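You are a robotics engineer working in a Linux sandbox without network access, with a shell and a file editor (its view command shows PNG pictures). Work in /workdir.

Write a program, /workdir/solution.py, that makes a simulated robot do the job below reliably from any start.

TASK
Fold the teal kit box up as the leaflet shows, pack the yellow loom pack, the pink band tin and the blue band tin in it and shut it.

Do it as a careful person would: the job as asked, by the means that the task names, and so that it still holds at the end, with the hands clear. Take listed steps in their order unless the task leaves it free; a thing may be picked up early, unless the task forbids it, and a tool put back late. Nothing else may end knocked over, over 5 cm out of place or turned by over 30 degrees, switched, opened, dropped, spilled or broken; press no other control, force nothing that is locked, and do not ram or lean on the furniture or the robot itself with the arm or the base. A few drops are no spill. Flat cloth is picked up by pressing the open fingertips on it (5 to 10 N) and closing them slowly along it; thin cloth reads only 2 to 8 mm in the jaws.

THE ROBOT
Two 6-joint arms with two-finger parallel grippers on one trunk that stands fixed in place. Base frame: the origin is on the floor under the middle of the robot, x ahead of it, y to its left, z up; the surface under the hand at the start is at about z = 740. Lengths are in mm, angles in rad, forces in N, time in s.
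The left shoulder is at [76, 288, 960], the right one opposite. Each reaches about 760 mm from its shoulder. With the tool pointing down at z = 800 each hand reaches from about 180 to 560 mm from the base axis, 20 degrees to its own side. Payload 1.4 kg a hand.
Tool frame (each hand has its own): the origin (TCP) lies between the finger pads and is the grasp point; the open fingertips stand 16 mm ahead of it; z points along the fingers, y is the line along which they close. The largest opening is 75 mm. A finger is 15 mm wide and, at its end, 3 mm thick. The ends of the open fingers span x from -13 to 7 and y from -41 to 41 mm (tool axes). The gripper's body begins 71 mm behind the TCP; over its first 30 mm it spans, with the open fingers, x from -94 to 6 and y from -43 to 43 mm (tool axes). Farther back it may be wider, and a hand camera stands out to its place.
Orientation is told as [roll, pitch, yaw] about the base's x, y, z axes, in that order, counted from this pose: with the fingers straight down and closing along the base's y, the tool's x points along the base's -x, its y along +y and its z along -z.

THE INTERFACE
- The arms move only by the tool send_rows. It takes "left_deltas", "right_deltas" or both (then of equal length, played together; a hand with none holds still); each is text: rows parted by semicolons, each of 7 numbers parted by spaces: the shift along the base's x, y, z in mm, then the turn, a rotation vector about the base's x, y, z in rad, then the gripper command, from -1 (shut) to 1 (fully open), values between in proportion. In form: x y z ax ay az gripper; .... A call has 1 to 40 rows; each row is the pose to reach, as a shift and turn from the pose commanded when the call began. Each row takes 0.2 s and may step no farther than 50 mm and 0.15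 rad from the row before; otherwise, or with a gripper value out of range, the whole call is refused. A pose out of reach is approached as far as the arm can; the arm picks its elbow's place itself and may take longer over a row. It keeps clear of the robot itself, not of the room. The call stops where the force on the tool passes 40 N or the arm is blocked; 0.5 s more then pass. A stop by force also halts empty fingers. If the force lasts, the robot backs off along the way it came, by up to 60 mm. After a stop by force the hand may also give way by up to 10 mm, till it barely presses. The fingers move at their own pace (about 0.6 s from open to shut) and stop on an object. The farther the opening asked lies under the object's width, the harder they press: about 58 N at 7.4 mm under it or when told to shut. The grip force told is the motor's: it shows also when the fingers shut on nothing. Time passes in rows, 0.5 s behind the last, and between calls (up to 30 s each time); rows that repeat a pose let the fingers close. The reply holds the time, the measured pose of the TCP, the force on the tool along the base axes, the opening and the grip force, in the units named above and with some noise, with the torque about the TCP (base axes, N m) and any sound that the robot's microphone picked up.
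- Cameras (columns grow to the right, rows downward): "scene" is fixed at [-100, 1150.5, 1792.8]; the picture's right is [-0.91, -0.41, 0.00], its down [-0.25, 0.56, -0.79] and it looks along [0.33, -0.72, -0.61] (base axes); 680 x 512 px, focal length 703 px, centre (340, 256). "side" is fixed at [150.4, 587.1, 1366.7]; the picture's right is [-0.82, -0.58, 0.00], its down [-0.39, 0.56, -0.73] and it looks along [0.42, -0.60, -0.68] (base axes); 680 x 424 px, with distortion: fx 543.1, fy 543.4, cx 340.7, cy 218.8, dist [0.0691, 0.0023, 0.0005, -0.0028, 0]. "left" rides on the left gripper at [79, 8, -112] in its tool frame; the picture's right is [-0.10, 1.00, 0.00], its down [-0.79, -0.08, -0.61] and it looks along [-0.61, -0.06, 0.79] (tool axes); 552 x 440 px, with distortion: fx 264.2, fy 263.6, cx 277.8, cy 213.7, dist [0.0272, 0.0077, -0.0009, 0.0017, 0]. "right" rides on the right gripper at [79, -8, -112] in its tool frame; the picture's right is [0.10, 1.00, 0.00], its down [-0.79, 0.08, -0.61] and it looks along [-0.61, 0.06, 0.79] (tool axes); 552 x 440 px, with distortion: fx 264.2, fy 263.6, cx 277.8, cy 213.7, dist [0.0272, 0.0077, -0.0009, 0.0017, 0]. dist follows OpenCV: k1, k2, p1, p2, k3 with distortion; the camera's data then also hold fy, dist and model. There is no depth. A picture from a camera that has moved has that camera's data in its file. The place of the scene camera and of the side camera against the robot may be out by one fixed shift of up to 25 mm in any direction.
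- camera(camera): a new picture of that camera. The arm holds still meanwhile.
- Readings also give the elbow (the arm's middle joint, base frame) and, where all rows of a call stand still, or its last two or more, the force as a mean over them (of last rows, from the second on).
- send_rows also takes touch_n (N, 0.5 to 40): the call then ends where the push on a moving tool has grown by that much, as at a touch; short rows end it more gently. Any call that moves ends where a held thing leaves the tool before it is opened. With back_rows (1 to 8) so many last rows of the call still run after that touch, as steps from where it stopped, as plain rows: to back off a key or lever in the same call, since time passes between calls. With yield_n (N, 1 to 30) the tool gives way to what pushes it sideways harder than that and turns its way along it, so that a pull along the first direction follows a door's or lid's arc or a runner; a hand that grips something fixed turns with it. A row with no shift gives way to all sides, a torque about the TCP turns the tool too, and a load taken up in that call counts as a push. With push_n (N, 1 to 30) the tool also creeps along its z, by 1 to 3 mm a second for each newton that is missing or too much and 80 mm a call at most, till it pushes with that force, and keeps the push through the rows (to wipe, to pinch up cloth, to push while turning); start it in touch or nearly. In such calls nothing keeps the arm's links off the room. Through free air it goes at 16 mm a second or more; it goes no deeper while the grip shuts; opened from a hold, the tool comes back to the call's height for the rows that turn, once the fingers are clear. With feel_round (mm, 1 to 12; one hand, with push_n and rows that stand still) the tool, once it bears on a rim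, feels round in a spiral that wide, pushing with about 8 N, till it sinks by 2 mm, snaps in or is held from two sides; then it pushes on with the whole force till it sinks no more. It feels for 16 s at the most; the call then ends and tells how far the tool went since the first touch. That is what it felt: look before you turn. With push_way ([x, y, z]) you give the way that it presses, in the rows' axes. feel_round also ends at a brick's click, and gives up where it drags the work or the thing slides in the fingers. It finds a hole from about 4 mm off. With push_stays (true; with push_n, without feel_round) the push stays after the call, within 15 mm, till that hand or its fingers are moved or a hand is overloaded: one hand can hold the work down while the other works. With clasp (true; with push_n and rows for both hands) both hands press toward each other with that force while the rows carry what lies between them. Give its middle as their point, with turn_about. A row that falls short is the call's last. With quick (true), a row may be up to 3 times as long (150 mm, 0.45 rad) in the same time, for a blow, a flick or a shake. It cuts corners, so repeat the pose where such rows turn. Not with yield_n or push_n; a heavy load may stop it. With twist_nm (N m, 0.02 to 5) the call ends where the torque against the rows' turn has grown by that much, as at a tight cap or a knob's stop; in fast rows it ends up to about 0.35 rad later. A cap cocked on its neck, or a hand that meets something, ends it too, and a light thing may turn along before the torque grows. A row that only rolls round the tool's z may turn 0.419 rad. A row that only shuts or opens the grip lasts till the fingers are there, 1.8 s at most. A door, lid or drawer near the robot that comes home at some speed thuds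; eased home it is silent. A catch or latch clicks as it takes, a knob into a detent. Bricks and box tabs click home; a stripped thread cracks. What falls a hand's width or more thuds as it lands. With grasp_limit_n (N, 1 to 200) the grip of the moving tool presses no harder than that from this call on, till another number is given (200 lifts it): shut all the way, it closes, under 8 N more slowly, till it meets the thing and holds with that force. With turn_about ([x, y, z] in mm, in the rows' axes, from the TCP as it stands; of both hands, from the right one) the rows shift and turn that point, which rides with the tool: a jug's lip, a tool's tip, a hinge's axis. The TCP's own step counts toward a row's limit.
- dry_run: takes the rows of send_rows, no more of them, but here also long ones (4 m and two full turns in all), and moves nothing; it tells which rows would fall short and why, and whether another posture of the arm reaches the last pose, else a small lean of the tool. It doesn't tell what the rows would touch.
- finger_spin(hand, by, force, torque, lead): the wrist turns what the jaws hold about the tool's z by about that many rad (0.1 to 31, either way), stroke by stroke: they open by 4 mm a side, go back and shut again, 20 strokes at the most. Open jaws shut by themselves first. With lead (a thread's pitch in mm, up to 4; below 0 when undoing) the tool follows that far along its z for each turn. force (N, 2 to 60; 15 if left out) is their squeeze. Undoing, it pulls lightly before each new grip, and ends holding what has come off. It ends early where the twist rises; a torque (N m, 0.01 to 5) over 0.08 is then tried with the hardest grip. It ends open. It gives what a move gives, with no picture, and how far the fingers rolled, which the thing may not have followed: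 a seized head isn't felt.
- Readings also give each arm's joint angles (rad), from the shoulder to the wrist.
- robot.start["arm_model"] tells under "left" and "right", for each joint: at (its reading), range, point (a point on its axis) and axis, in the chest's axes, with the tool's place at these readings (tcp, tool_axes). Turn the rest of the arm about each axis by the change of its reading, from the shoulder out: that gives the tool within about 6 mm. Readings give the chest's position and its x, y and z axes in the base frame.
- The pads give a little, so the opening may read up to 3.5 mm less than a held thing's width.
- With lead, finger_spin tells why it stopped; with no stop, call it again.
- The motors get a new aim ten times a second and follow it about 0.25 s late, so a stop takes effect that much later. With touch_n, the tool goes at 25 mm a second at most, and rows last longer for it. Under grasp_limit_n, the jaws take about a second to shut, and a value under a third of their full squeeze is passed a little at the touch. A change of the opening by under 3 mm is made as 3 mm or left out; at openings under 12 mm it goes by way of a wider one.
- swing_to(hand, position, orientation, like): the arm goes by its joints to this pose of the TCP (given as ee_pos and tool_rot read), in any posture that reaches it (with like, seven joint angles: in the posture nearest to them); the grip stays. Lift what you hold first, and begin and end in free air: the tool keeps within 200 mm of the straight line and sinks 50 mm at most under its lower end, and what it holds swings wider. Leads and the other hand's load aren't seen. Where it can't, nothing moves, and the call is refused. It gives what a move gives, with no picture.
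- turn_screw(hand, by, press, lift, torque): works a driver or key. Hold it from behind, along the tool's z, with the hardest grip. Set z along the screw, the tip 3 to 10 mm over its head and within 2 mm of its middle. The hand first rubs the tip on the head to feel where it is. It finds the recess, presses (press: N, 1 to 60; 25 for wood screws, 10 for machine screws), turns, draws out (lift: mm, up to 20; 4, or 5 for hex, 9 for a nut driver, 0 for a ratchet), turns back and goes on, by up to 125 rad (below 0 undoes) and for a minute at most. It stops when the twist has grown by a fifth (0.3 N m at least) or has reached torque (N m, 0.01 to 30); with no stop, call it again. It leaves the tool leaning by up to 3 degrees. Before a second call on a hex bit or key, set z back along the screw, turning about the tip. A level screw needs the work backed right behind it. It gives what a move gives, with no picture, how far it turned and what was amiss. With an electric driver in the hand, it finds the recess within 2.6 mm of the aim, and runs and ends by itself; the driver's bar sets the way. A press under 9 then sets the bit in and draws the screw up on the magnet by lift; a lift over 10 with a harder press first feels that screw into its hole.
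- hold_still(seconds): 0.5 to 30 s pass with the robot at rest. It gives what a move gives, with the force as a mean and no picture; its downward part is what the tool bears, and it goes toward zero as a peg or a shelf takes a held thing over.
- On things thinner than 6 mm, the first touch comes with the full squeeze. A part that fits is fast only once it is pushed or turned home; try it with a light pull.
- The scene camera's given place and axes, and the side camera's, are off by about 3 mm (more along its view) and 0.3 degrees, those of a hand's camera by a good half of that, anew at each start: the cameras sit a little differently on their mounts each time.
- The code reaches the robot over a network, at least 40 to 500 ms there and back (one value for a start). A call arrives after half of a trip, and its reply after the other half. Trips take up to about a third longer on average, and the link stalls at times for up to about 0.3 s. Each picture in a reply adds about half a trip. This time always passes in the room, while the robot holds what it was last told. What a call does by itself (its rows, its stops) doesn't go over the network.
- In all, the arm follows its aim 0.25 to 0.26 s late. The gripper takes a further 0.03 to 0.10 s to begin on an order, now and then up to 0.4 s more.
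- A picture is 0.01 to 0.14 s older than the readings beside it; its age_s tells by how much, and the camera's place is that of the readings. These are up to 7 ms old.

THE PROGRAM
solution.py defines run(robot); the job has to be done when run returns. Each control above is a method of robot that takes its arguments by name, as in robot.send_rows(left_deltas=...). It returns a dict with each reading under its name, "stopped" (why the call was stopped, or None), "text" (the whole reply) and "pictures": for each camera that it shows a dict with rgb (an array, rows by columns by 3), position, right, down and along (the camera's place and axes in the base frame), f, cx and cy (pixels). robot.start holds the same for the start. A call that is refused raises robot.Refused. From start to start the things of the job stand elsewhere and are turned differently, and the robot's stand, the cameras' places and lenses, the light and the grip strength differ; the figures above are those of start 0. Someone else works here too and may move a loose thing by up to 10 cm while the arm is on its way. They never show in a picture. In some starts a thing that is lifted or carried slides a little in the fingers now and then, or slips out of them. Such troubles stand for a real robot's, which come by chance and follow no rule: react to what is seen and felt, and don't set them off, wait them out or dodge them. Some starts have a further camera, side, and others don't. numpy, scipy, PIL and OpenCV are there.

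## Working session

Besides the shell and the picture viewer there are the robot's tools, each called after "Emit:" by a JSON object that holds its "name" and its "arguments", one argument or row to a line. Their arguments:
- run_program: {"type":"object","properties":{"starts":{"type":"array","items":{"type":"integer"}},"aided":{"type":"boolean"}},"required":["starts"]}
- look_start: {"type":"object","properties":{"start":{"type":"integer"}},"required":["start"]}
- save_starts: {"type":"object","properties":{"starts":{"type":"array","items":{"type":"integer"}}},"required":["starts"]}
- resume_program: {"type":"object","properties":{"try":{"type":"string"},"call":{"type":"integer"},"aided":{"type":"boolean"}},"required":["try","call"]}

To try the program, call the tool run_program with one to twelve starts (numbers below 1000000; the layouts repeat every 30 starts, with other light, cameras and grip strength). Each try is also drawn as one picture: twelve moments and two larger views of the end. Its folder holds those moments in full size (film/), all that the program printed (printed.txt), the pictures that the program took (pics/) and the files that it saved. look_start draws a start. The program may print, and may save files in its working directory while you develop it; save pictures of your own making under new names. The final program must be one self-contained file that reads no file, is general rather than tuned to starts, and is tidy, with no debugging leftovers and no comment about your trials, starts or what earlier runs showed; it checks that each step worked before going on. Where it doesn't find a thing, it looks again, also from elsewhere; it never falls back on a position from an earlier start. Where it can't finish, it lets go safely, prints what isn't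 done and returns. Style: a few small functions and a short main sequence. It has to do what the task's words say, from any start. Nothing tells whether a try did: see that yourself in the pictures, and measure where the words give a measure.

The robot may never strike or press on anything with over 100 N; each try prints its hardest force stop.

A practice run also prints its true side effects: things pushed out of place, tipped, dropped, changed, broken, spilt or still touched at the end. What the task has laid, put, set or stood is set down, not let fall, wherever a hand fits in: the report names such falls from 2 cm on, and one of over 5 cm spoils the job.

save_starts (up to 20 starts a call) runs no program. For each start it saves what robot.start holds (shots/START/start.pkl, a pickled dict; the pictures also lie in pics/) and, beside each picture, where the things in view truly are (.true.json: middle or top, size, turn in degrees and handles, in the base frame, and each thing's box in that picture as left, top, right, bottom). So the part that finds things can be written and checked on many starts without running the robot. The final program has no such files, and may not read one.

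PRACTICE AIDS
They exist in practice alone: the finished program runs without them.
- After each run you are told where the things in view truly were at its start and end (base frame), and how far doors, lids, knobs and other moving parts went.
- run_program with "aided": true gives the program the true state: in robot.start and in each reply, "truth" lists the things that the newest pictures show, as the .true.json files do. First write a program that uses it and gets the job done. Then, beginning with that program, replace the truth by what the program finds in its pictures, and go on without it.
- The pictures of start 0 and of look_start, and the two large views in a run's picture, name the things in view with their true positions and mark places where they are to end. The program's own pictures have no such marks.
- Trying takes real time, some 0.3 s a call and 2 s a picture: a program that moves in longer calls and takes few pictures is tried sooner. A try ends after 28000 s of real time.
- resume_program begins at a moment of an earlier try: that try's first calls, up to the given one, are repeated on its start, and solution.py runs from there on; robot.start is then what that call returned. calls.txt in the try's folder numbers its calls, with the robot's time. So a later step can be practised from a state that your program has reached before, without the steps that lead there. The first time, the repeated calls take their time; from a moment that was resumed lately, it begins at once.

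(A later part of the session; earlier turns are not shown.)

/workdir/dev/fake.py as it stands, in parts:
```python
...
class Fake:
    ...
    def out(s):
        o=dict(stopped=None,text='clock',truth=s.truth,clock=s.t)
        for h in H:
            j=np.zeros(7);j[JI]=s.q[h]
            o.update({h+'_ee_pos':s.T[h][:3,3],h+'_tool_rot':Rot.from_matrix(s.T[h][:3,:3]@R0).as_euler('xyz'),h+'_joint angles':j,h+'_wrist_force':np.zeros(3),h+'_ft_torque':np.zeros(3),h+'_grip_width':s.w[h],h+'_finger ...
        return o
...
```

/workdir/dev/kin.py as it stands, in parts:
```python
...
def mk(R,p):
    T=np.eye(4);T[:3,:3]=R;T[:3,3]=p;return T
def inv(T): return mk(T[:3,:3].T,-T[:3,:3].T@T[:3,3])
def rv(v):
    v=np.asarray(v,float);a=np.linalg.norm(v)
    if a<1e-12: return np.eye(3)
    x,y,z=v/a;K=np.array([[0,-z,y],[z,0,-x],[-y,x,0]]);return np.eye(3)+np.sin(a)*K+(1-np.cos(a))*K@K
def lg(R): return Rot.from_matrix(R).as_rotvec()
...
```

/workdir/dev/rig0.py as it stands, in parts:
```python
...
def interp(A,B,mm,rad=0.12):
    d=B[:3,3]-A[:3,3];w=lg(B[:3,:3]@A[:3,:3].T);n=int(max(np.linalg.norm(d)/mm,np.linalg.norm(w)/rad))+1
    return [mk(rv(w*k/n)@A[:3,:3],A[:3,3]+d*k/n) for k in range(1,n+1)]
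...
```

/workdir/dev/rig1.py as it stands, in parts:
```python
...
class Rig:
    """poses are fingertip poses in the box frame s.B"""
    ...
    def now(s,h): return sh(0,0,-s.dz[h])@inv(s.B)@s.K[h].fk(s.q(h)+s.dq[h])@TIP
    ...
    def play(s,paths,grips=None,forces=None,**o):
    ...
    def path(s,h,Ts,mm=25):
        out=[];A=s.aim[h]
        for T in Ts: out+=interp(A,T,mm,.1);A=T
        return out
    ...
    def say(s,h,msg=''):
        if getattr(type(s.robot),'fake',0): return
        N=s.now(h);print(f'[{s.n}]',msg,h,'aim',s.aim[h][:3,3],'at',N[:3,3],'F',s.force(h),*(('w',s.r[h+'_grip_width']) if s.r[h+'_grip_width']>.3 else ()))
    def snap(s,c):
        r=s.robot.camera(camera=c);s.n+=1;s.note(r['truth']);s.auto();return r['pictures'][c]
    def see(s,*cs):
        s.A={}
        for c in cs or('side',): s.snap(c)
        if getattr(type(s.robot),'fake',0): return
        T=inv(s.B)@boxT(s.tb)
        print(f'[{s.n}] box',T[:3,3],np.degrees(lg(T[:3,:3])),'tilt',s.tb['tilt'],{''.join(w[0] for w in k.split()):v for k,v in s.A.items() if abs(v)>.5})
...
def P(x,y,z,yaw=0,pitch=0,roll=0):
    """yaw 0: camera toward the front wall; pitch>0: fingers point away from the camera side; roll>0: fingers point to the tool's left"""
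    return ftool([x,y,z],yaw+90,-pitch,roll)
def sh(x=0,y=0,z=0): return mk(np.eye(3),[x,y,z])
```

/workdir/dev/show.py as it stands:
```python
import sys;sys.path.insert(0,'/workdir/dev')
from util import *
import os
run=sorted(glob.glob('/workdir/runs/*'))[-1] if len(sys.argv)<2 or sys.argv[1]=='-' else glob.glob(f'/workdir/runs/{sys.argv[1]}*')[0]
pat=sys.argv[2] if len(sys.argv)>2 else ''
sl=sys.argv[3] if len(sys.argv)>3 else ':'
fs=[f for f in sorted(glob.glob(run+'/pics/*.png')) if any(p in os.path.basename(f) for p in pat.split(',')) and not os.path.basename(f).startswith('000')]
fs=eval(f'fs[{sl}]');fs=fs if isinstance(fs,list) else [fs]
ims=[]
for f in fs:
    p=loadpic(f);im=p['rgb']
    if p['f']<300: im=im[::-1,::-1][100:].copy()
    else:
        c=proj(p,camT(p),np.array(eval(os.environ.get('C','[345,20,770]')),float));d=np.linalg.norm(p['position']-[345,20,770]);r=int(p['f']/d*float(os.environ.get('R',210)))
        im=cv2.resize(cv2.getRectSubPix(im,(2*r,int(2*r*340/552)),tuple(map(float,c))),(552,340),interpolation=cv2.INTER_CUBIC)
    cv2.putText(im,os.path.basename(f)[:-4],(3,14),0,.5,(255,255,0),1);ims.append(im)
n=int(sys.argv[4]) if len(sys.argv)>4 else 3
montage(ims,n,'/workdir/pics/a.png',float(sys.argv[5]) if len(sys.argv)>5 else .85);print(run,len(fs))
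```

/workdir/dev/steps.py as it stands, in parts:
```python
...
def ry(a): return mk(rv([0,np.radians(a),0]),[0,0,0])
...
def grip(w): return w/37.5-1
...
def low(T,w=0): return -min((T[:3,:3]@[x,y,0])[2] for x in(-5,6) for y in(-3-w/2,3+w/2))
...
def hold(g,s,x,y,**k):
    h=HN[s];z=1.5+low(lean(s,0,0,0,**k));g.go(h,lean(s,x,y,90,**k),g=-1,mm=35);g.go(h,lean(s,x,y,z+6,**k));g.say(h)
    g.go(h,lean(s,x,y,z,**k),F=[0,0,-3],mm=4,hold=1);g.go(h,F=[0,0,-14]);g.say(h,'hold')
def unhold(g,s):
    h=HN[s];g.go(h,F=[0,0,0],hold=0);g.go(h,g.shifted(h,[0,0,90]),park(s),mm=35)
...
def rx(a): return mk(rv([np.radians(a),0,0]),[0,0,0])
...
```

```bash
cd /workdir; cat >> dev/steps.py <<'EOF'

def rz(a): return mk(rv([0,0,np.radians(a)]),[0,0,0])
def keys(g,h,K,mm=12,hold=1,**o):
    """K: list of (pose, width or None, force or None)"""
    Ts=[];W=[];F=[];A=g.aim[h];w=(g.g[h]+1)*37.5;f=g.F[h]
    for k in K:
        T,w2,f2=(list(k)+[None,None])[:3] if isinstance(k,tuple) else (k,None,None)
        w2=w if w2 is None else w2;f2=f if f2 is None else np.array(f2,float)
        n=max(len(interp(A,T,mm,.1)),int(abs(w2-w)/13)+1,int(np.linalg.norm(f2-f)/2.6)+1);d=lg(T[:3,:3]@A[:3,:3].T)
        for j in range(1,n+1):
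            Ts.append(mk(rv(d*j/n)@A[:3,:3],A[:3,3]+(T[:3,3]-A[:3,3])*j/n));W.append(grip(w+(w2-w)*j/n));F.append(f+(f2-f)*j/n)
        A,w,f=T,w2,f2
    return g.play({h:Ts+[Ts[-1]]*hold},grips={h:W},forces={h:F},**o)
def Wb(th): return sh(0,51,.75)@rx(th)
def Wf(th): return sh(0,-51,.75)@rx(-th)
def Eb(s,th,ph): return Wb(th)@sh(s*83.3)@ry(-s*ph)
def Ef(s,th,ph): return Wf(th)@sh(s*83.3)@ry(-s*ph)
O=[0,0,0]
def lift_edge(g,h,s,x,y,L,w=55,pitch=8,f=3.5,top=80,N=2):
    """friction lift of a flap whose edge is at s*x, hinge L further in"""
    R=P(0,0,0,0,pitch,s*3);z0=low(R);p=lambda u,z,w=w:sh(s*(x+u),y,z+z0)@R@sh(0,s*w/2);F=lambda f,z:[-s*f,0,z]
    keys(g,h,[(p(9,50),w,O)],30,0);keys(g,h,[p(8,8)],12,0)
    for i in range(N):
        g.play({h:[p(7,4),p(7,0),p(7,-2),p(7,-2)]},forces={h:[F(0,0),F(0,-1),F(0,-1.5)]});z=g.now(h)[2,3]-p(0,0)[2,3]
        g.play({h:[p(4,z),p(0,z),p(0,z),p(0,z),p(0,z),p(-1,z+10)]},forces={h:[F(1,-1),F(2,-1),F(2.5,-1),F(2.5,-1),F(f,-.5),F(f,0)]})
        if i<N-1: keys(g,h,[(p(10,z+10),None,O)],6,0)
    print('table z',round(z,1))
    keys(g,h,[(p(L*np.cos(a)-L,z+L*np.sin(a)),None,F(f*np.cos(a)**3,0)) for a in np.radians(np.arange(25,top+1,14))],12)
    return p,z
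EOF
cat > solution.py <<'EOF'
import sys;sys.path.insert(0,'/workdir/dev')
from steps import *
def run(robot):
    g=Rig(robot,(23,74));h='left';fake=getattr(type(robot),'fake',0)
    keys(g,h,[(P(-110,60,90,0,10),55,O)],30,0)
    p,z=lift_edge(g,h,-1,129.8,70,46.5,top=81);g.see(h)
    G=P(-83.3,76,z+18,0,8,0)
    keys(g,h,[(p(-42,z+35),None,O),p(-41,z+20),(sh(-4)@G,6),(G,0),G,G],8);g.say(h,'pinch');g.see(h)
    unhold(g,1);g.see('scene')
    Gl=inv(Wb(0))@G
    keys(g,h,[Wb(t)@Gl for t in(10,20,30,40)],8);g.say(h,'up');g.see('scene',h)
EOF
python3 dev/fake.py 19 23 74
```

```text
table z -2.0
ok 92 calls 27 s
```

Emit:
{"name": "resume_program", "arguments": {
  "try": "023_start19",
  "call": 74,
  "aided": true
}}

```text
start 19: the program ran to its end; ended at 140 s after 18 calls; force stops 0; side effects: none; picture: runs/025_start19/film.png
truly, at the start (base frame, mm): teal kit box middle [334.0, 22.0, 741.0], turned -115.0 degrees; yellow loom pack middle [396.0, -427.0, 758.0], turned 152.0 degrees; teal kit box inside top [338.0, 20.0, 742.0], turned -115.0 degrees; pink band tin middle [467.0, -295.0, 757.0], turned 152.0 degrees; blue band tin middle [431.0, -361.0, 757.0], turned 152.0 degrees; teal kit box front wall middle [266.0, 53.0, 741.0], turned to 0.0 degrees (shut 90.0, open 0.0); teal kit box right front ear middle [223.0, -43.0, 741.0], turned to -0.0 degrees (shut 90.0, open 0.0); teal kit box right outer wall middle [288.0, -79.0, 741.0], turned to -0.0 degrees (shut 90.0, open 0.0); teal kit box right wall top middle [277.0, -104.0, 741.0], turned to -0.0 degrees (shut 90.0, open 0.0); teal kit box right inner wall middle [265.0, -128.0, 741.0], turned to -0.0 degrees (shut 90.0, open 0.0); teal kit box right back ear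 middle [358.0, -105.0, 741.0], turned to 0.0 degrees (shut 90.0, open 0.0); teal kit box back wall middle [403.0, -10.0, 741.0], turned to -0.0 degrees (shut 90.0, open 0.0); teal kit box left front ear middle [311.0, 149.0, 741.0], turned to -0.0 degrees (shut 90.0, open 0.0); teal kit box left outer wall middle [381.0, 123.0, 741.0], turned to -0.0 degrees (shut 90.0, open 0.0); party goods board middle [431.0, -361.0, 744.0], turned 152.0 degrees; teal kit box left wall top middle [392.0, 148.0, 741.0], turned to -0.0 degrees (shut 90.0, open 0.0)
truly, at the end (base frame, mm): teal kit box middle [352.0, 80.0, 741.0], turned -97.0 degrees; yellow loom pack middle [396.0, -427.0, 758.0], turned 152.0 degrees; teal kit box inside top [356.0, 79.0, 742.0], turned -97.0 degrees; pink band tin middle [467.0, -295.0, 757.0], turned 152.0 degrees; blue band tin middle [431.0, -361.0, 757.0], turned 152.0 degrees; teal kit box left back ear middle [439.0, 175.0, 742.0], turned to 3.6 degrees (shut 90.0, open 0.0); teal kit box left outer wall middle [366.0, 190.0, 741.0], turned to -0.0 degrees (shut 90.0, open 0.0); teal kit box left wall top middle [369.0, 217.0, 741.0], turned to 0.1 degrees (shut 90.0, open 0.0); teal kit box back wall middle [427.0, 70.0, 741.0], turned to 0.0 degrees (shut 90.0, open 0.0); teal kit box left inner wall middle [373.0, 244.0, 741.0], turned to -0.0 degrees (shut 90.0, open 0.0); teal kit box left lid wing middle [515.0, 156.0, 741.0], turned to 1.3 degrees (shut 90.0, open 0.0); teal kit box left front ear middle [292.0, 194.0, 741.0], turned to 0.0 degrees (shut 90.0, open 0.0); teal kit box lid middle [502.0, 61.0, 741.0], turned to 0.0 degrees (shut 90.0, open 0.0); teal kit box front wall middle [277.0, 90.0, 741.0], turned to 0.0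 degrees (shut 90.0, open 0.0); teal kit box right inner wall middle [331.0, -84.0, 741.0], turned to -0.0 degrees (shut 90.0, open 0.0); teal kit box right back ear middle [412.0, -34.0, 741.0], turned to 0.0 degrees (shut 90.0, open 0.0)
truly, parts that move: teal kit box front wall turns from 90 (shut) to 0 (open) degrees: 0 at the start, 0 to 0 on the way, 0 at the end; teal kit box right front ear turns from 90 (shut) to 0 (open) degrees: -0 at the start, -0 to -0 on the way, 0 at the end; teal kit box right outer wall turns from 90 (shut) to 0 (open) degrees: -0 at the start, -0 to -0 on the way, 0 at the end; teal kit box right wall top turns from 90 (shut) to 0 (open) degrees: -0 at the start, -0 to 0.2 on the way, 0.2 at the end; teal kit box right inner wall turns from 90 (shut) to 0 (open) degrees: -0 at the start, -0 to -0 on the way, -0 at the end; teal kit box right back ear turns from 90 (shut) to 0 (open) degrees: 0 at the start, 0 to 0 on the way, 0 at the end; teal kit box back wall turns from 90 (shut) to 0 (open) degrees: -0 at the start, -0 to -0 on the way, 0 at the end; teal kit box left front ear turns from 90 (shut) to 0 (open) degrees: -0 at the start, -0 to -0 on the way, 0 at the end
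table z 1.8
[84] box [0. 0. 1.] [0. 0. 0.] tilt 0 {'lbe': 3.6, 'llw': 1.3}
[85] pinch left aim [-83.3  76.   19.8] at [-84.4  74.1  20.9] F [ 0.1 -0.  -0.7]
[86] box [0. 0. 1.] [0. 0. 0.] tilt 0 {'lbe': 3.6, 'llw': 1.3}
[89] box [0. 0. 1.] [0. 0. 0.] tilt 0 {'lbe': 3.6, 'llw': 1.3}
[90] up left aim [-83.3  57.9  31.4] at [-82.7  59.   32.4] F [-0.  -0.5  0. ]
[92] box [0. 0. 1.] [0. 0. 0.] tilt 0 {'lbe': 3.6, 'llw': 1.3}
```

```bash
cd /workdir; tail -12 runs/025_start19/printed.txt | cut -c1-200; C=[400,130,770] R=200 python3 dev/show.py - scene,left : 3 .8; grep -o "left back ear turns[^;]*" -r runs/025_start19/*.txt | head -2; ls runs/025_start19 | head -30
```

```text
table z 1.8
[84] box [0. 0. 1.] [0. 0. 0.] tilt 0 {'lbe': 3.6, 'llw': 1.3}
[85] pinch left aim [-83.3  76.   19.8] at [-84.4  74.1  20.9] F [ 0.1 -0.  -0.7]
[86] box [0. 0. 1.] [0. 0. 0.] tilt 0 {'lbe': 3.6, 'llw': 1.3}
[89] box [0. 0. 1.] [0. 0. 0.] tilt 0 {'lbe': 3.6, 'llw': 1.3}
[90] up left aim [-83.3  57.9  31.4] at [-82.7  59.   32.4] F [-0.  -0.5  0. ]
[92] box [0. 0. 1.] [0. 0. 0.] tilt 0 {'lbe': 3.6, 'llw': 1.3}
/workdir/runs/025_start19 6
calls.txt
film
film.png
pics
printed.txt
solution.py
st75.pkl
st76.pkl
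st77.pkl
st78.pkl
st79.pkl
st80.pkl
st81.pkl
st82.pkl
st83.pkl
st84.pkl
st85.pkl
st86.pkl
st87.pkl
st88.pkl
st89.pkl
st90.pkl
st91.pkl
st92.pkl
```

View /workdir/pics/a.png

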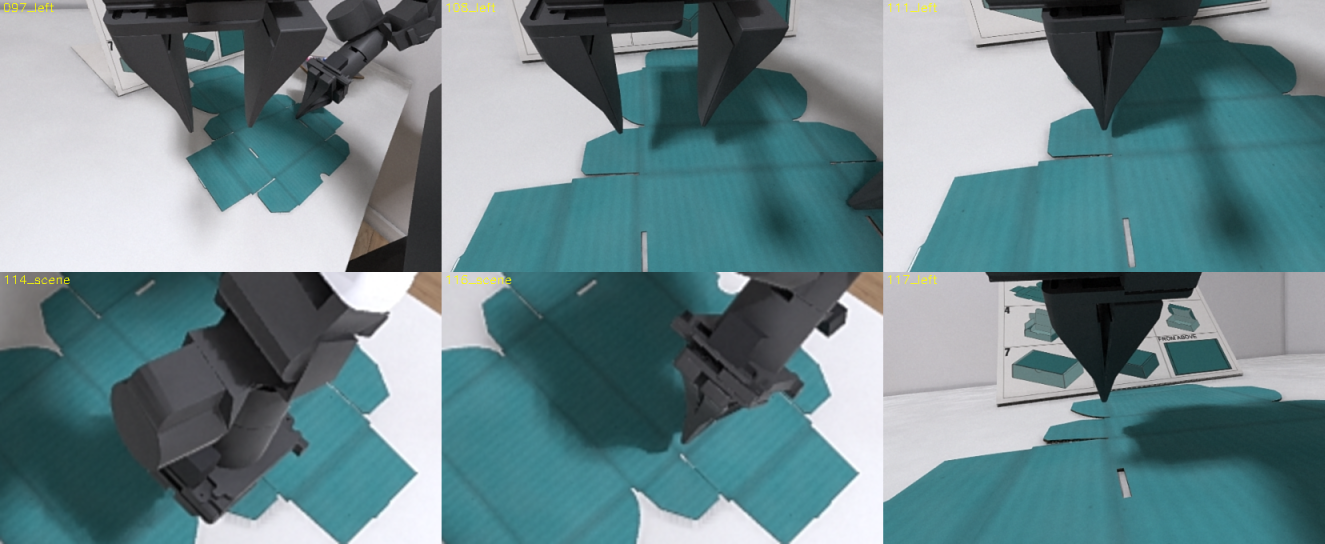

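```bash
cd /workdir; cat > solution.py <<'EOF'
import sys;sys.path.insert(0,'/workdir/dev')
from steps import *
def run(robot):
    g=Rig(robot,(23,74));h='left';fake=getattr(type(robot),'fake',0)
    def trial(name,x,y,L,f=3.5,w=55,pitch=8,s=-1,N=2,mm=7):
        R=P(0,0,0,0,pitch,s*3);z0=low(R);p=lambda u,z,w=w:sh(s*(x+u),y,z+z0)@R@sh(0,s*w/2);F=lambda f,z:[-s*f,0,z];out=[]
        keys(g,h,[(p(9,50),w,O)],30,0);keys(g,h,[p(8,8)],12,0)
        def log(z):
            g.snap(h);b=g.now(h)[:3,3]-p(0,z)[:3,3];out.append(f'{g.A.get(name)}[{b[0]:.0f},{b[2]:.0f}]')
        for i in range(N):
            g.play({h:[p(7,4),p(7,0),p(7,-2),p(7,-2)]},forces={h:[F(0,0),F(0,-1),F(0,-1.5)]});z=g.now(h)[2,3]-p(0,0)[2,3]
            g.play({h:[p(4,z),p(0,z),p(0,z),p(0,z),p(0,z),p(-1,z+10)]},forces={h:[F(1,-1),F(2,-1),F(2.5,-1),F(2.5,-1),F(f,-.5),F(f,0)]});log(z)
            if (g.A.get(name) or 0)>6: break
            if i<N-1: keys(g,h,[(p(10,z+10),None,O)],6,0)
        for dz in(17,24,30):
            keys(g,h,[p(np.sqrt(L*L-dz*dz)-L,z+dz)],mm,0);log(z)
        keys(g,h,[(p(-L+8,z+28),None,O)],6,0);log(z)
        keys(g,h,[p(-20,z+26),p(10,z+24),p(10,60)],8,0);log(z)
        print(name,round(z,1),*out)
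    keys(g,h,[(P(-110,60,90,0,10),55,O)],30,0)
    trial('left back ear',129.8,70,46.5)
    trial('left front ear',129.8,-70,46.5)
    trial('left lid wing',118.5,164,41.3,pitch=15)
    g.see('scene')
EOF
python3 dev/fake.py 19 23 74
```

```text
left back ear -2.0 0.0[1,10] 0.0[1,10] 0.0[3,17] 0.0[7,24] 0.0[11,30] 0.0[39,28] 0.0[-10,62]
left front ear -2.0 None[1,10] None[1,10] None[3,17] None[7,24] None[11,30] None[38,28] None[-10,62]
left lid wing -2.0 None[1,10] None[1,10] None[4,17] None[8,24] None[13,30] None[33,28] None[-10,62]
ok 133 calls 59 s
```

Emit:
{"name": "resume_program", "arguments": {
  "try": "023_start19",
  "call": 74,
  "aided": true
}}

```text
start 19: the program ran to its end; ended at 168 s after 55 calls; force stops 0; side effects: kit box is still touched; picture: runs/026_start19/film.png
truly, at the start (base frame, mm): teal kit box middle [334.0, 22.0, 741.0], turned -115.0 degrees; yellow loom pack middle [396.0, -427.0, 758.0], turned 152.0 degrees; teal kit box inside top [338.0, 20.0, 742.0], turned -115.0 degrees; pink band tin middle [467.0, -295.0, 757.0], turned 152.0 degrees; blue band tin middle [431.0, -361.0, 757.0], turned 152.0 degrees; teal kit box front wall middle [266.0, 53.0, 741.0], turned to 0.0 degrees (shut 90.0, open 0.0); teal kit box right front ear middle [223.0, -43.0, 741.0], turned to -0.0 degrees (shut 90.0, open 0.0); teal kit box right outer wall middle [288.0, -79.0, 741.0], turned to -0.0 degrees (shut 90.0, open 0.0); teal kit box right wall top middle [277.0, -104.0, 741.0], turned to -0.0 degrees (shut 90.0, open 0.0); teal kit box right inner wall middle [265.0, -128.0, 741.0], turned to -0.0 degrees (shut 90.0, open 0.0); teal kit box right back ear middle [358.0, -105.0, 741.0], turned to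 0.0 degrees (shut 90.0, open 0.0); teal kit box back wall middle [403.0, -10.0, 741.0], turned to -0.0 degrees (shut 90.0, open 0.0); teal kit box left front ear middle [311.0, 149.0, 741.0], turned to -0.0 degrees (shut 90.0, open 0.0); teal kit box left outer wall middle [381.0, 123.0, 741.0], turned to -0.0 degrees (shut 90.0, open 0.0); party goods board middle [431.0, -361.0, 744.0], turned 152.0 degrees; teal kit box left wall top middle [392.0, 148.0, 741.0], turned to -0.0 degrees (shut 90.0, open 0.0)
truly, at the end (base frame, mm): teal kit box middle [351.0, 79.0, 741.0], turned -97.0 degrees; yellow loom pack middle [396.0, -427.0, 758.0], turned 152.0 degrees; teal kit box inside top [355.0, 79.0, 742.0], turned -97.0 degrees; pink band tin middle [467.0, -295.0, 757.0], turned 152.0 degrees; blue band tin middle [431.0, -361.0, 757.0], turned 152.0 degrees; teal kit box right outer wall middle [338.0, -31.0, 741.0], turned to 0.0 degrees (shut 90.0, open 0.0); teal kit box right wall top middle [335.0, -58.0, 741.0], turned to 0.2 degrees (shut 90.0, open 0.0); teal kit box right back ear middle [412.0, -34.0, 741.0], turned to 0.0 degrees (shut 90.0, open 0.0); teal kit box left lid wing middle [515.0, 156.0, 741.0], turned to -0.2 degrees (shut 90.0, open 0.0); teal kit box right inner wall middle [331.0, -84.0, 741.0], turned to -0.0 degrees (shut 90.0, open 0.0); teal kit box right front ear middle [265.0, -16.0, 741.0], turned to 0.0 degrees (shut 90.0, open 0.0); teal kit box left back ear middle [438.0, 175.0, 744.0], turned to 7.5 degrees (shut 90.0, open 0.0); teal kit box back wall middle [427.0, 70.0, 741.0], turned to 0.1 degrees (shut 90.0, open 0.0); teal kit box front wall middle [276.0, 89.0, 741.0], turned to 0.0 degrees (shut 90.0, open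 0.0); teal kit box lid middle [501.0, 61.0, 741.0], turned to 0.0 degrees (shut 90.0, open 0.0); teal kit box right lid wing middle [491.0, -34.0, 741.0], turned to 0.0 degrees (shut 90.0, open 0.0)
truly, parts that move: teal kit box front wall turns from 90 (shut) to 0 (open) degrees: 0 at the start, 0 to 0 on the way, 0 at the end; teal kit box right front ear turns from 90 (shut) to 0 (open) degrees: -0 at the start, -0 to -0 on the way, 0 at the end; teal kit box right outer wall turns from 90 (shut) to 0 (open) degrees: -0 at the start, -0 to -0 on the way, 0 at the end; teal kit box right wall top turns from 90 (shut) to 0 (open) degrees: -0 at the start, -0 to 0.2 on the way, 0.2 at the end; teal kit box right inner wall turns from 90 (shut) to 0 (open) degrees: -0 at the start, -0 to -0 on the way, -0 at the end; teal kit box right back ear turns from 90 (shut) to 0 (open) degrees: 0 at the start, 0 to 0 on the way, 0 at the end; teal kit box back wall turns from 90 (shut) to 0 (open) degrees: -0 at the start, -0 to 0.7 on the way, 0.1 at the end; teal kit box left front ear turns from 90 (shut) to 0 (open) degrees: -0 at the start, -0 to 30.8 on the way, 14.7 at the end
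left back ear 1.8 0.5[11,8] 11.1[7,9] 20.4[8,16] 7.5[19,23] 7.5[28,31] 7.5[38,29] 7.5[-10,56]
left front ear -2.3 10.4[1,8] 20.3[3,16] 30.8[6,23] 14.7[18,32] 14.7[37,27] 14.7[-12,62]
left lid wing 4.0 6.0[9,6] 5.7[9,6] -0.2[11,14] -0.2[27,26] -0.2[33,30] -0.2[33,29] -0.2[-11,52]
[129] box [ 1.1 -0.9  1. ] [0. 0. 0.] tilt 0 {'lbe': 7.5}
```

```bash
cd /workdir; cat runs/024_start19/printed.txt | cut -c1-200; for r in 019 020 021 022; do echo == $r; grep -v "^SAVED" runs/${r}_*/printed.txt | cut -c1-170 | tail -12; done
```

```text
wall p0 l2.5 f0.8 v10: -0.0 [6,10] 0.1 [7,10] 0.2 [8,10]
wall p0 l2.5 f1.5 v10: 1.2 [9,12] 1.1 [11,13] 1.2 [9,9]
wall p0 l2.5 f2.2 v10: 0.8 [16,14] 0.1 [7,9] 0.3 [14,13]
wall p10 l2.5 f0.8 v10: 0.3 [6,12] 0.3 [8,12] 0.2 [8,13]
wall p10 l2.5 f1.5 v10: 0.2 [13,14] 1.2 [11,13] 1.4 [13,14]
wall p10 l2.5 f2.2 v10: 0.7 [16,14] 0.7 [18,15] 1.3 [13,14]
 ear p0 l3 f1 v10: 0.8 [2,10] (10.1, -0.0) [1,8]
 ear p0 l3 f2 v10: 0.0 [4,11] -0.0 [6,13]
 ear p0 l3 f3.5 v10: (11.9, 0.0) [1,10] (14.4, 0.1) [2,12]
 ear p15 l3 f1 v10: -0.0 [0,10] -0.0 [2,10]
 ear p15 l3 f2 v10: (12.5, 0.1) [0,9] (12.1, 0.0) [0,10]
 ear p15 l3 f3.5 v10: (13.2, 0.1) [1,10] (12.2, 0.1) [1,10]
== 019
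    hold(g,1,45,-25);ear_up(g,-1,1);wall(g,-1,1)
                                    ~~~~^^^^^^^^
  File "/workdir/dev/steps.py", line 36, in wall
    g.go(h,g.shifted(h,[s*10,0,40]));g.go(h,p(150,78,50),g=-1);g.go(h,p(145,78,6));g.settle(h)
                                     ~~~~^^^^^^^^^^^^^^^^^^^^^
  File "/workdir/dev/rig1.py", line 76, in go
    return s.play({h:p+[p[-1]]*hold},forces={h:[s.F[h]+(F-s.F[h])*(k+1)/len(p) for k in range(len(p))]},**o)
           ~~~~~~^^^^^^^^^^^^^^^^^^^^^^^^^^^^^^^^^^^^^^^^^^^^^^^^^^^^^^^^^^^^^^^^^^^^^^^^^^^^^^^^^^^^^^^^^^^
  File "/workdir/dev/rig1.py", line 50, in play
    if e>1 or m.min()<.01: raise RuntimeError(f'{h} unreachable {T[:3,3]} {np.degrees(q)} {e}')
                           ^^^^^^^^^^^^^^^^^^^^^^^^^^^^^^^^^^^^^^^^^^^^^^^^^^^^^^^^^^^^^^^^^^^^
RuntimeError: left unreachable [-144.5   76.6   53.4] [  4.7  76.   34.7  87.4  48.5 -26.2] 0.003916632868351037
== 020
[26] box [-52.   -4.4   1. ] [ 0.  0. 14.] tilt 0 {}
[32] hold right aim [ 45.  -25.    1.8] at [ 50.4 -31.5  -1.3] F [ -3.1   0.9 -15.9]
[49] ear left aim [-69.   71.   46.9] at [-71.   68.6  42.4] F [1.2 0.3 0.3] w 75.0
[50] box [0. 0. 1.] [0. 0. 0.] tilt 0 {'lbe': 51.9}
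[52] box [0. 0. 1.] [0. 0. 0.] tilt 0 {'lbe': 23.2}
[58] under left aim [-66.  79.  13.] at [-80.1  79.9   7.6] F [ 6.9  0.7 -3.3]
[60] box [0. 0. 1.] [ 0.  0. -1.] tilt 0 {'lbe': 50.3}
[61] up left aim [-66.  42.  30.] at [-81.7  59.9   9.1] F [ 4.3 -2.8  2.1]
[62] box [-0.8 -1.2  1. ] [0. 0. 0.] tilt 0 {'lbe': 61.6, 'bw': 1.7}
[64] flat left aim [-66.  24.   6.] at [-81.8  58.9   7.3] F [ 6.9 -4.  -7.2]
[65] box [-0.8 -1.2  1. ] [0. 0. 0.] tilt 0 {'lbe': 65.7, 'bw': 0.9}
[69] box [2.  5.5 1. ] [ 0.  0. -4.] tilt 0 {'lbe': 49.9}
== 021
[58] box [0.9 1.1 1. ] [0. 0. 0.] tilt 0 {}
[61] box [-0.1  1.   1. ] [0. 0. 0.] tilt 0 {'llw': 1.3}
[64]  right aim [50.  15.  11.2] at [49.7 14.1 11.8] F [ 0.   0.1 -0.2]
[66] hold right aim [50.  15.   5.2] at [56.7  7.5 -1.2] F [ -1.    0.7 -13.3]
[68]  left aim [-50.3 -69.8  10.9] at [-54.  -74.8   8.8] F [0.  0.1 1.4] w 75.0
[71] edge z-2.1 left aim [-50.3 -63.8   0.8] at [-49.1 -56.8   2.4] F [ 0.2  3.1 -1.4] w 75.0
[78] edge z-1.6 left aim [-50.3 -63.8   1.3] at [-48.7 -55.7   2.9] F [ 0.3  2.8 -1.2] w 75.0
[82] box [3.5 4.5 1. ] [ 0.  0. -2.] tilt 0 {'fw': 1.1}
[87] box [3.5 4.5 1. ] [ 0.  0. -2.] tilt 0 {'fw': 1.1}
[89] flat left aim [-50. -19.   5.] at [-51.6 -22.9   3.2] F [ 0.2 -0.2 -2.8]
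[91] box [3.5 4.5 1. ] [ 0.  0. -2.] tilt 0 {'fw': 1.1}
[96] box [3.5 4.5 1. ] [ 0.  0. -2.] tilt 0 {'fw': 1.1}
== 022
   ! ['left hand out of reach, approached as far as the arm can: row 1 (row 1: the arm would meet the other arm; short by 15.0 mm and 0.087 rad)', 'stops so far: 1, the h
   ! ['left hand out of reach, approached as far as the arm can: row 1 (row 1: the arm would meet the other arm; short by 13.0 mm and 0.105 rad)', 'stops so far: 1, the h
p0 l-7 f4 v12 w0: fw 0.1 z24.6 [-1.6 36.2  0. ] [-1.6 36.2 -0.1] [0. 0.]
   ! ['left hand out of reach, approached as far as the arm can: row 1 (row 1: the arm would meet the other arm; short by 15.0 mm and 0.052 rad)', 'stops so far: 1, the h
   ! ['left hand out of reach, approached as far as the arm can: row 1 (row 1: the arm would meet the other arm; short by 24.0 mm and 0.105 rad)', 'stops so far: 1, the h
   ! ['left hand out of reach, approached as far as the arm can: row 1 (row 1: the arm would meet the other arm; short by 12.0 mm and 0.07 rad)', 'stops so far: 1, the ha
   ! ['left hand out of reach, approached as far as the arm can: row 1 (row 1: the arm would meet the other arm; short by 34.0 mm and 0.14 rad)', 'stops so far: 1, the ha
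   ! ['left hand out of reach, approached as far as the arm can: row 1 (row 1: the arm would meet the other arm; short by 34.0 mm and 0.122 rad)', 'stops so far: 1, the h
   ! ['left hand out of reach, approached as far as the arm can: row 1 (row 1: the arm would meet the other arm; short by 13.0 mm and 0.122 rad)', 'stops so far: 1, the h
p0 l0 f4 v12 w0: fw 0.1 z24.9 [-1.6 36.2  0. ] [-1.6 36.2  0. ] [0. 0.]
   ! ['stops so far: 1, the hardest at 42 N'] None
   ! ['left hand out of reach, approached as far as the arm can: row 2 (row 2: the arm would meet the other arm; short by 11.0 mm and 0.0 rad)', 'stops so far: 1, the har
```

```bash
cd /workdir; cat >> dev/steps.py <<'EOF'
def lift_edge(g,h,name,s,x,y,L,w=55,pitch=8,f=3.2):
    R=P(0,0,0,0,pitch,s*3);z0=low(R);p=lambda u,z,w=w:sh(s*(x+u),y,z+z0)@R@sh(0,s*w/2);F=lambda f,z:[-s*f,0,z]
    arc=lambda z,dz:p(np.sqrt(L*L-dz*dz)-L,z+dz);fake=getattr(type(g.robot),'fake',0)
    keys(g,h,[(p(10,50),w,O)],30,0);a=0;out=[]
    for i in range(5):
        g.play({h:[p(10,12),p(8,4),p(7,0),p(7,-2),p(7,-2)]},forces={h:[F(0,0),F(0,0),F(0,-1),F(0,-1.5)]});z=g.now(h)[2,3]-p(0,0)[2,3]
        g.play({h:[p(4,z),p(0,z),p(0,z),p(0,z),p(0,z),arc(z,8),arc(z,15),arc(z,21)]},forces={h:[F(1,-1),F(2,-1),F(2.5,-1),F(2.5,-1),F(f,-.5),F(f,0)]})
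        if a>5 or fake and i: break
        g.snap(h);out.append(g.A.get(name))
        keys(g,h,[(p(10,z+21),None,O)],6,0);g.snap(h);a=g.A.get(name) or 0;out.append(a)
    keys(g,h,[arc(z,27),(arc(z,32),None,F(2,0)),(p(-L+12,z+34),None,O),(p(-L+5,z+30),None,O)],7,0);g.snap(h)
    print(name,round(z,1),out,g.A.get(name))
    return p,z
EOF
cat > solution.py <<'EOF'
import sys;sys.path.insert(0,'/workdir/dev')
from steps import *
def run(robot):
    g=Rig(robot,(23,74));h='left';fake=getattr(type(robot),'fake',0)
    keys(g,h,[(P(-110,60,90,0,10),55,O)],30,0)
    p,z=lift_edge(g,h,'left back ear',-1,129.8,70,46.5)
    G=P(-81,76,z+18,0,8,0)
    keys(g,h,[p(-42,z+20),(sh(-4)@G,6),(G,0),G,G],8);g.say(h,'pinch');g.see(h)
    unhold(g,1);g.see('scene')
    Gl=inv(Wb(0))@G
    keys(g,h,[Wb(t)@Gl for t in(10,20,30,40)],8);g.say(h,'up');g.see('scene',h)
EOF
python3 dev/fake.py 19 23 74
```

```text
left back ear -2.0 [0.0, 0] 0.0
ok 93 calls 27 s
```

Emit:
{"name": "resume_program", "arguments": {
  "try": "023_start19",
  "call": 74,
  "aided": true
}}

```text
start 19: the program ran to its end; ended at 156 s after 34 calls; force stops 0; side effects: kit box left back ear is still touched; picture: runs/027_start19/film.png
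truly, at the start (base frame, mm): teal kit box middle [334.0, 22.0, 741.0], turned -115.0 degrees; yellow loom pack middle [396.0, -427.0, 758.0], turned 152.0 degrees; teal kit box inside top [338.0, 20.0, 742.0], turned -115.0 degrees; pink band tin middle [467.0, -295.0, 757.0], turned 152.0 degrees; blue band tin middle [431.0, -361.0, 757.0], turned 152.0 degrees; teal kit box front wall middle [266.0, 53.0, 741.0], turned to 0.0 degrees (shut 90.0, open 0.0); teal kit box right front ear middle [223.0, -43.0, 741.0], turned to -0.0 degrees (shut 90.0, open 0.0); teal kit box right outer wall middle [288.0, -79.0, 741.0], turned to -0.0 degrees (shut 90.0, open 0.0); teal kit box right wall top middle [277.0, -104.0, 741.0], turned to -0.0 degrees (shut 90.0, open 0.0); teal kit box right inner wall middle [265.0, -128.0, 741.0], turned to -0.0 degrees (shut 90.0, open 0.0); teal kit box right back ear middle [358.0, -105.0, 741.0], turned to 0.0 degrees (shut 90.0, open 0.0); teal kit box back wall middle [403.0, -10.0, 741.0], turned to -0.0 degrees (shut 90.0, open 0.0); teal kit box left front ear middle [311.0, 149.0, 741.0], turned to -0.0 degrees (shut 90.0, open 0.0); teal kit box left outer wall middle [381.0, 123.0, 741.0], turned to -0.0 degrees (shut 90.0, open 0.0); party goods board middle [431.0, -361.0, 744.0], turned 152.0 degrees; teal kit box left wall top middle [392.0, 148.0, 741.0], turned to -0.0 degrees (shut 90.0, open 0.0)
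truly, at the end (base frame, mm): teal kit box middle [355.0, 78.0, 744.0], turned -97.0 degrees; yellow loom pack middle [396.0, -427.0, 758.0], turned 152.0 degrees; teal kit box inside top [359.0, 78.0, 745.0], turned -97.0 degrees; pink band tin middle [467.0, -295.0, 757.0], turned 152.0 degrees; blue band tin middle [431.0, -361.0, 757.0], turned 152.0 degrees; teal kit box left back ear middle [420.0, 154.0, 778.0], turned to 91.1 degrees (shut 90.0, open 0.0); teal kit box left outer wall middle [370.0, 188.0, 744.0], turned to 0.0 degrees (shut 90.0, open 0.0); teal kit box left wall top middle [373.0, 216.0, 744.0], turned to 0.1 degrees (shut 90.0, open 0.0); teal kit box back wall middle [425.0, 69.0, 763.0], turned to 37.0 degrees (shut 90.0, open 0.0); teal kit box left lid wing middle [496.0, 157.0, 811.0], turned to 1.3 degrees (shut 90.0, open 0.0); teal kit box left inner wall middle [377.0, 242.0, 744.0], turned to -0.0 degrees (shut 90.0, open 0.0); teal kit box left front ear middle [295.0, 192.0, 741.0], turned to 0.0 degrees (shut 90.0, open 0.0); teal kit box lid middle [483.0, 62.0, 810.0], turned to -1.8 degrees (shut 90.0, open 0.0); teal kit box front wall middle [281.0, 88.0, 741.0], turned to 3.1 degrees (shut 90.0, open 0.0); teal kit box tuck flap middle [539.0, 54.0, 854.0], turned to -0.9 degrees (shut 90.0, open 0.0); teal kit box right inner wall middle [334.0, -85.0, 744.0], turned to -0.0 degrees (shut 90.0, open 0.0)
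truly, parts that move: teal kit box front wall turns from 90 (shut) to 0 (open) degrees: 0 at the start, 0 to 3.1 on the way, 3.1 at the end; teal kit box right front ear turns from 90 (shut) to 0 (open) degrees: -0 at the start, -0 to -0 on the way, 0 at the end; teal kit box right outer wall turns from 90 (shut) to 0 (open) degrees: -0 at the start, -0 to -0 on the way, 0 at the end; teal kit box right wall top turns from 90 (shut) to 0 (open) degrees: -0 at the start, -0 to 0.2 on the way, 0.2 at the end; teal kit box right inner wall turns from 90 (shut) to 0 (open) degrees: -0 at the start, -0 to -0 on the way, -0 at the end; teal kit box right back ear turns from 90 (shut) to 0 (open) degrees: 0 at the start, 0 to 0.1 on the way, 0.1 at the end; teal kit box back wall turns from 90 (shut) to 0 (open) degrees: -0 at the start, -0.2 to 37 on the way, 37 at the end; teal kit box left front ear turns from 90 (shut) to 0 (open) degrees: -0 at the start, -0 to -0 on the way, 0 at the end
left back ear 1.6 [0.9, 0.9, 0.5, 0.5, 4.9, 4.9, 32.1, 10.9] 75.7
[101] pinch left aim [-81.   76.   19.6] at [-79.8  73.   21.6] F [ 0.   0.5 -1.1] w 0.9
[102] box [0. 0. 1.] [0. 0. 0.] tilt 0 {'lbe': 89.7, 'llw': 1.3}
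[105] box [0. 0. 1.] [0. 0. 0.] tilt 0 {'lbe': 89.8, 'llw': 1.3}
[106] up left aim [-81.   58.   31.3] at [-80.2  56.7  32.3] F [ 0.2  2.3 -3. ] w 0.9
[108] box [1.6 3.2 4. ] [0. 0. 0.] tilt 3 {'lbe': 91.1, 'bw': 37.0, 'llw': 1.3, 'l': -1.8, 'fw': 3.1, 'tf': -0.9}
```

```bash
cd /workdir; cat > solution.py <<'EOF'
import sys;sys.path.insert(0,'/workdir/dev')
from steps import *
def run(robot):
    g=Rig(robot,(27,108));h='left';fake=getattr(type(robot),'fake',0)
    G=P(-81,76,19.6,0,8,0);Gl=inv(Wb(0))@G
    keys(g,h,[Wb(t)@Gl for t in(30,20)],8)
    hold(g,1,30,-80,pitch=45);g.see('scene')
    tilt=lambda a:sh(0,-51,.75)@rx(a)@sh(0,51,-.75)
    keys(g,h,[tilt(a)@Wb(20-a*.35)@Gl for a in(10,20,30,40,50)],10);g.say(h,'tilt');g.see('scene',h)
    keys(g,h,[tilt(a)@Wb(20-a*.35)@Gl for a in(40,30,22)],10)
    unhold(g,1)
    keys(g,h,[tilt(a)@Wb(t)@Gl for a,t in((12,25),(0,35),(0,48))],10);g.say(h,'up');g.see('scene',h)
    r='right';Gr=inv(Wb(90))@P(103,51,28,90,45,0)
    keys(g,r,[(Wb(55)@Gr@sh(0,0,-70),30)],30);g.see(r)
    keys(g,r,[Wb(50)@Gr@sh(0,0,-20),Wb(48)@Gr],12);g.see(r)
    keys(g,r,[(Wb(48)@Gr,0)],hold=3);g.say(r,'pinch');g.see(r,'scene')
EOF
python3 dev/fake.py 19 27 108
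```

```text
ok 130 calls 31 s
```

Emit:
{"name": "resume_program", "arguments": {
  "try": "027_start19",
  "call": 108,
  "aided": true
}}

```text
start 19: the program ran to its end; ended at 187 s after 22 calls; force stops 0; side effects: kit box right dust is still touched; kit box right back ear is still touched; kit box left back ear is still touched; picture: runs/028_start19/film.png
truly, at the start (base frame, mm): teal kit box middle [334.0, 22.0, 741.0], turned -115.0 degrees; yellow loom pack middle [396.0, -427.0, 758.0], turned 152.0 degrees; teal kit box inside top [338.0, 20.0, 742.0], turned -115.0 degrees; pink band tin middle [467.0, -295.0, 757.0], turned 152.0 degrees; blue band tin middle [431.0, -361.0, 757.0], turned 152.0 degrees; teal kit box front wall middle [266.0, 53.0, 741.0], turned to 0.0 degrees (shut 90.0, open 0.0); teal kit box right front ear middle [223.0, -43.0, 741.0], turned to -0.0 degrees (shut 90.0, open 0.0); teal kit box right outer wall middle [288.0, -79.0, 741.0], turned to -0.0 degrees (shut 90.0, open 0.0); teal kit box right wall top middle [277.0, -104.0, 741.0], turned to -0.0 degrees (shut 90.0, open 0.0); teal kit box right inner wall middle [265.0, -128.0, 741.0], turned to -0.0 degrees (shut 90.0, open 0.0); teal kit box right back ear middle [358.0, -105.0, 741.0], turned to 0.0 degrees (shut 90.0, open 0.0); teal kit box back wall middle [403.0, -10.0, 741.0], turned to -0.0 degrees (shut 90.0, open 0.0); teal kit box left front ear middle [311.0, 149.0, 741.0], turned to -0.0 degrees (shut 90.0, open 0.0); teal kit box left outer wall middle [381.0, 123.0, 741.0], turned to -0.0 degrees (shut 90.0, open 0.0); party goods board middle [431.0, -361.0, 744.0], turned 152.0 degrees; teal kit box left wall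 top middle [392.0, 148.0, 741.0], turned to -0.0 degrees (shut 90.0, open 0.0)
truly, at the end (base frame, mm): teal kit box middle [357.0, 81.0, 743.0], turned -97.0 degrees; yellow loom pack middle [396.0, -427.0, 758.0], turned 152.0 degrees; teal kit box inside top [361.0, 80.0, 745.0], turned -97.0 degrees; pink band tin middle [467.0, -295.0, 757.0], turned 152.0 degrees; blue band tin middle [431.0, -361.0, 757.0], turned 152.0 degrees; teal kit box left back ear middle [417.0, 157.0, 778.0], turned to 91.8 degrees (shut 90.0, open 0.0); teal kit box right back ear middle [411.0, -32.0, 763.0], turned to 0.7 degrees (shut 90.0, open 0.0); teal kit box right lid wing middle [465.0, -28.0, 820.0], turned to 1.7 degrees (shut 90.0, open 0.0); teal kit box left outer wall middle [370.0, 191.0, 744.0], turned to 0.5 degrees (shut 90.0, open 0.0); teal kit box left wall top middle [373.0, 218.0, 745.0], turned to 0.1 degrees (shut 90.0, open 0.0); teal kit box back wall middle [424.0, 73.0, 764.0], turned to 45.9 degrees (shut 90.0, open 0.0); teal kit box right outer wall middle [344.0, -29.0, 743.0], turned to 0.5 degrees (shut 90.0, open 0.0); teal kit box right wall top middle [341.0, -56.0, 743.0], turned to 0.2 degrees (shut 90.0, open 0.0); teal kit box left inner wall middle [376.0, 245.0, 745.0], turned to -0.0 degrees (shut 90.0, open 0.0); teal kit box left lid wing middle [487.0, 162.0, 821.0], turned to 1.2 degrees (shut 90.0, open 0.0); teal kit box right inner wall middle [338.0, -83.0, 744.0], turned to -0.0 degrees (shut 90.0, open 0.0)
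truly, parts that move: teal kit box front wall turns from 90 (shut) to 0 (open) degrees: 0 at the start, 0 to 53.5 on the way, 24.5 at the end; teal kit box right front ear turns from 90 (shut) to 0 (open) degrees: -0 at the start, -0 to 0.1 on the way, 0.1 at the end; teal kit box right outer wall turns from 90 (shut) to 0 (open) degrees: -0 at the start, -0 to 0.5 on the way, 0.5 at the end; teal kit box right wall top turns from 90 (shut) to 0 (open) degrees: -0 at the start, -0 to 0.2 on the way, 0.2 at the end; teal kit box right inner wall turns from 90 (shut) to 0 (open) degrees: -0 at the start, -0 to -0 on the way, -0 at the end; teal kit box right back ear turns from 90 (shut) to 0 (open) degrees: 0 at the start, 0 to 0.7 on the way, 0.7 at the end; teal kit box back wall turns from 90 (shut) to 0 (open) degrees: -0 at the start, -2.6 to 45.9 on the way, 45.9 at the end; teal kit box left front ear turns from 90 (shut) to 0 (open) degrees: -0 at the start, -0 to -0 on the way, 0 at the end
[111]  right aim [ 30.  -80.   11.7] at [ 29.9 -81.7  11.2] F [ 0.9 -0.   0.9]
[113] hold right aim [ 30.  -80.    5.7] at [ 35.9 -88.1   1.2] F [ -1.7   0.9 -14.6]
[114] box [0.6 3.1 2. ] [0. 0. 1.] tilt 1 {'lbe': 90.1, 'fw': 1.2, 'bw': 18.6, 'llw': 1.3, 'l': -1.8}
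[115] tilt left aim [-81.   14.8 110.2] at [-83.    9.5 103.2] F [-0.1  0.3  1.7] w 1.2
[117] box [  1.1 -17.   42. ] [0. 0. 0.] tilt 54 {'lbe': 91.6, 'fw': 53.5, 'bw': -2.6, 'llw': 1.3, 'l': -1.8}
[121] up left aim [-81.   53.7  31.9] at [-79.6  55.3  34.6] F [ 0.   1.2 -1.5] w 0.9
[123] box [2.1 7.3 5. ] [0. 0. 0.] tilt 4 {'lbe': 91.0, 'bw': 44.9, 'llw': 1.3, 'l': -1.8, 'fw': 24.5, 'tf': -0.9}
[125] box [2.1 7.3 4. ] [0. 0. 0.] tilt 4 {'lbe': 91.0, 'bw': 44.9, 'llw': 1.3, 'l': -1.8}
[127] box [-0.7  6.   4. ] [0. 0. 0.] tilt 3 {'lbe': 91.8, 'bw': 45.3, 'llw': 1.3}
[128] pinch right aim [103.   69.2  21. ] at [105.6  74.7  24.1] F [-1.5 -1.  -1.5] w 0.9
[130] box [-1.6  4.8  3. ] [0. 0. 0.] tilt 2 {'lbe': 91.8, 'rbe': 0.7, 'rlw': 1.7, 'bw': 45.9, 'llw': 1.2}
```

```bash
cd /workdir; C=[355,80,800] R=260 python3 dev/show.py - scene,left,right : 4 .8
```

```text
/workdir/runs/028_start19 10
```

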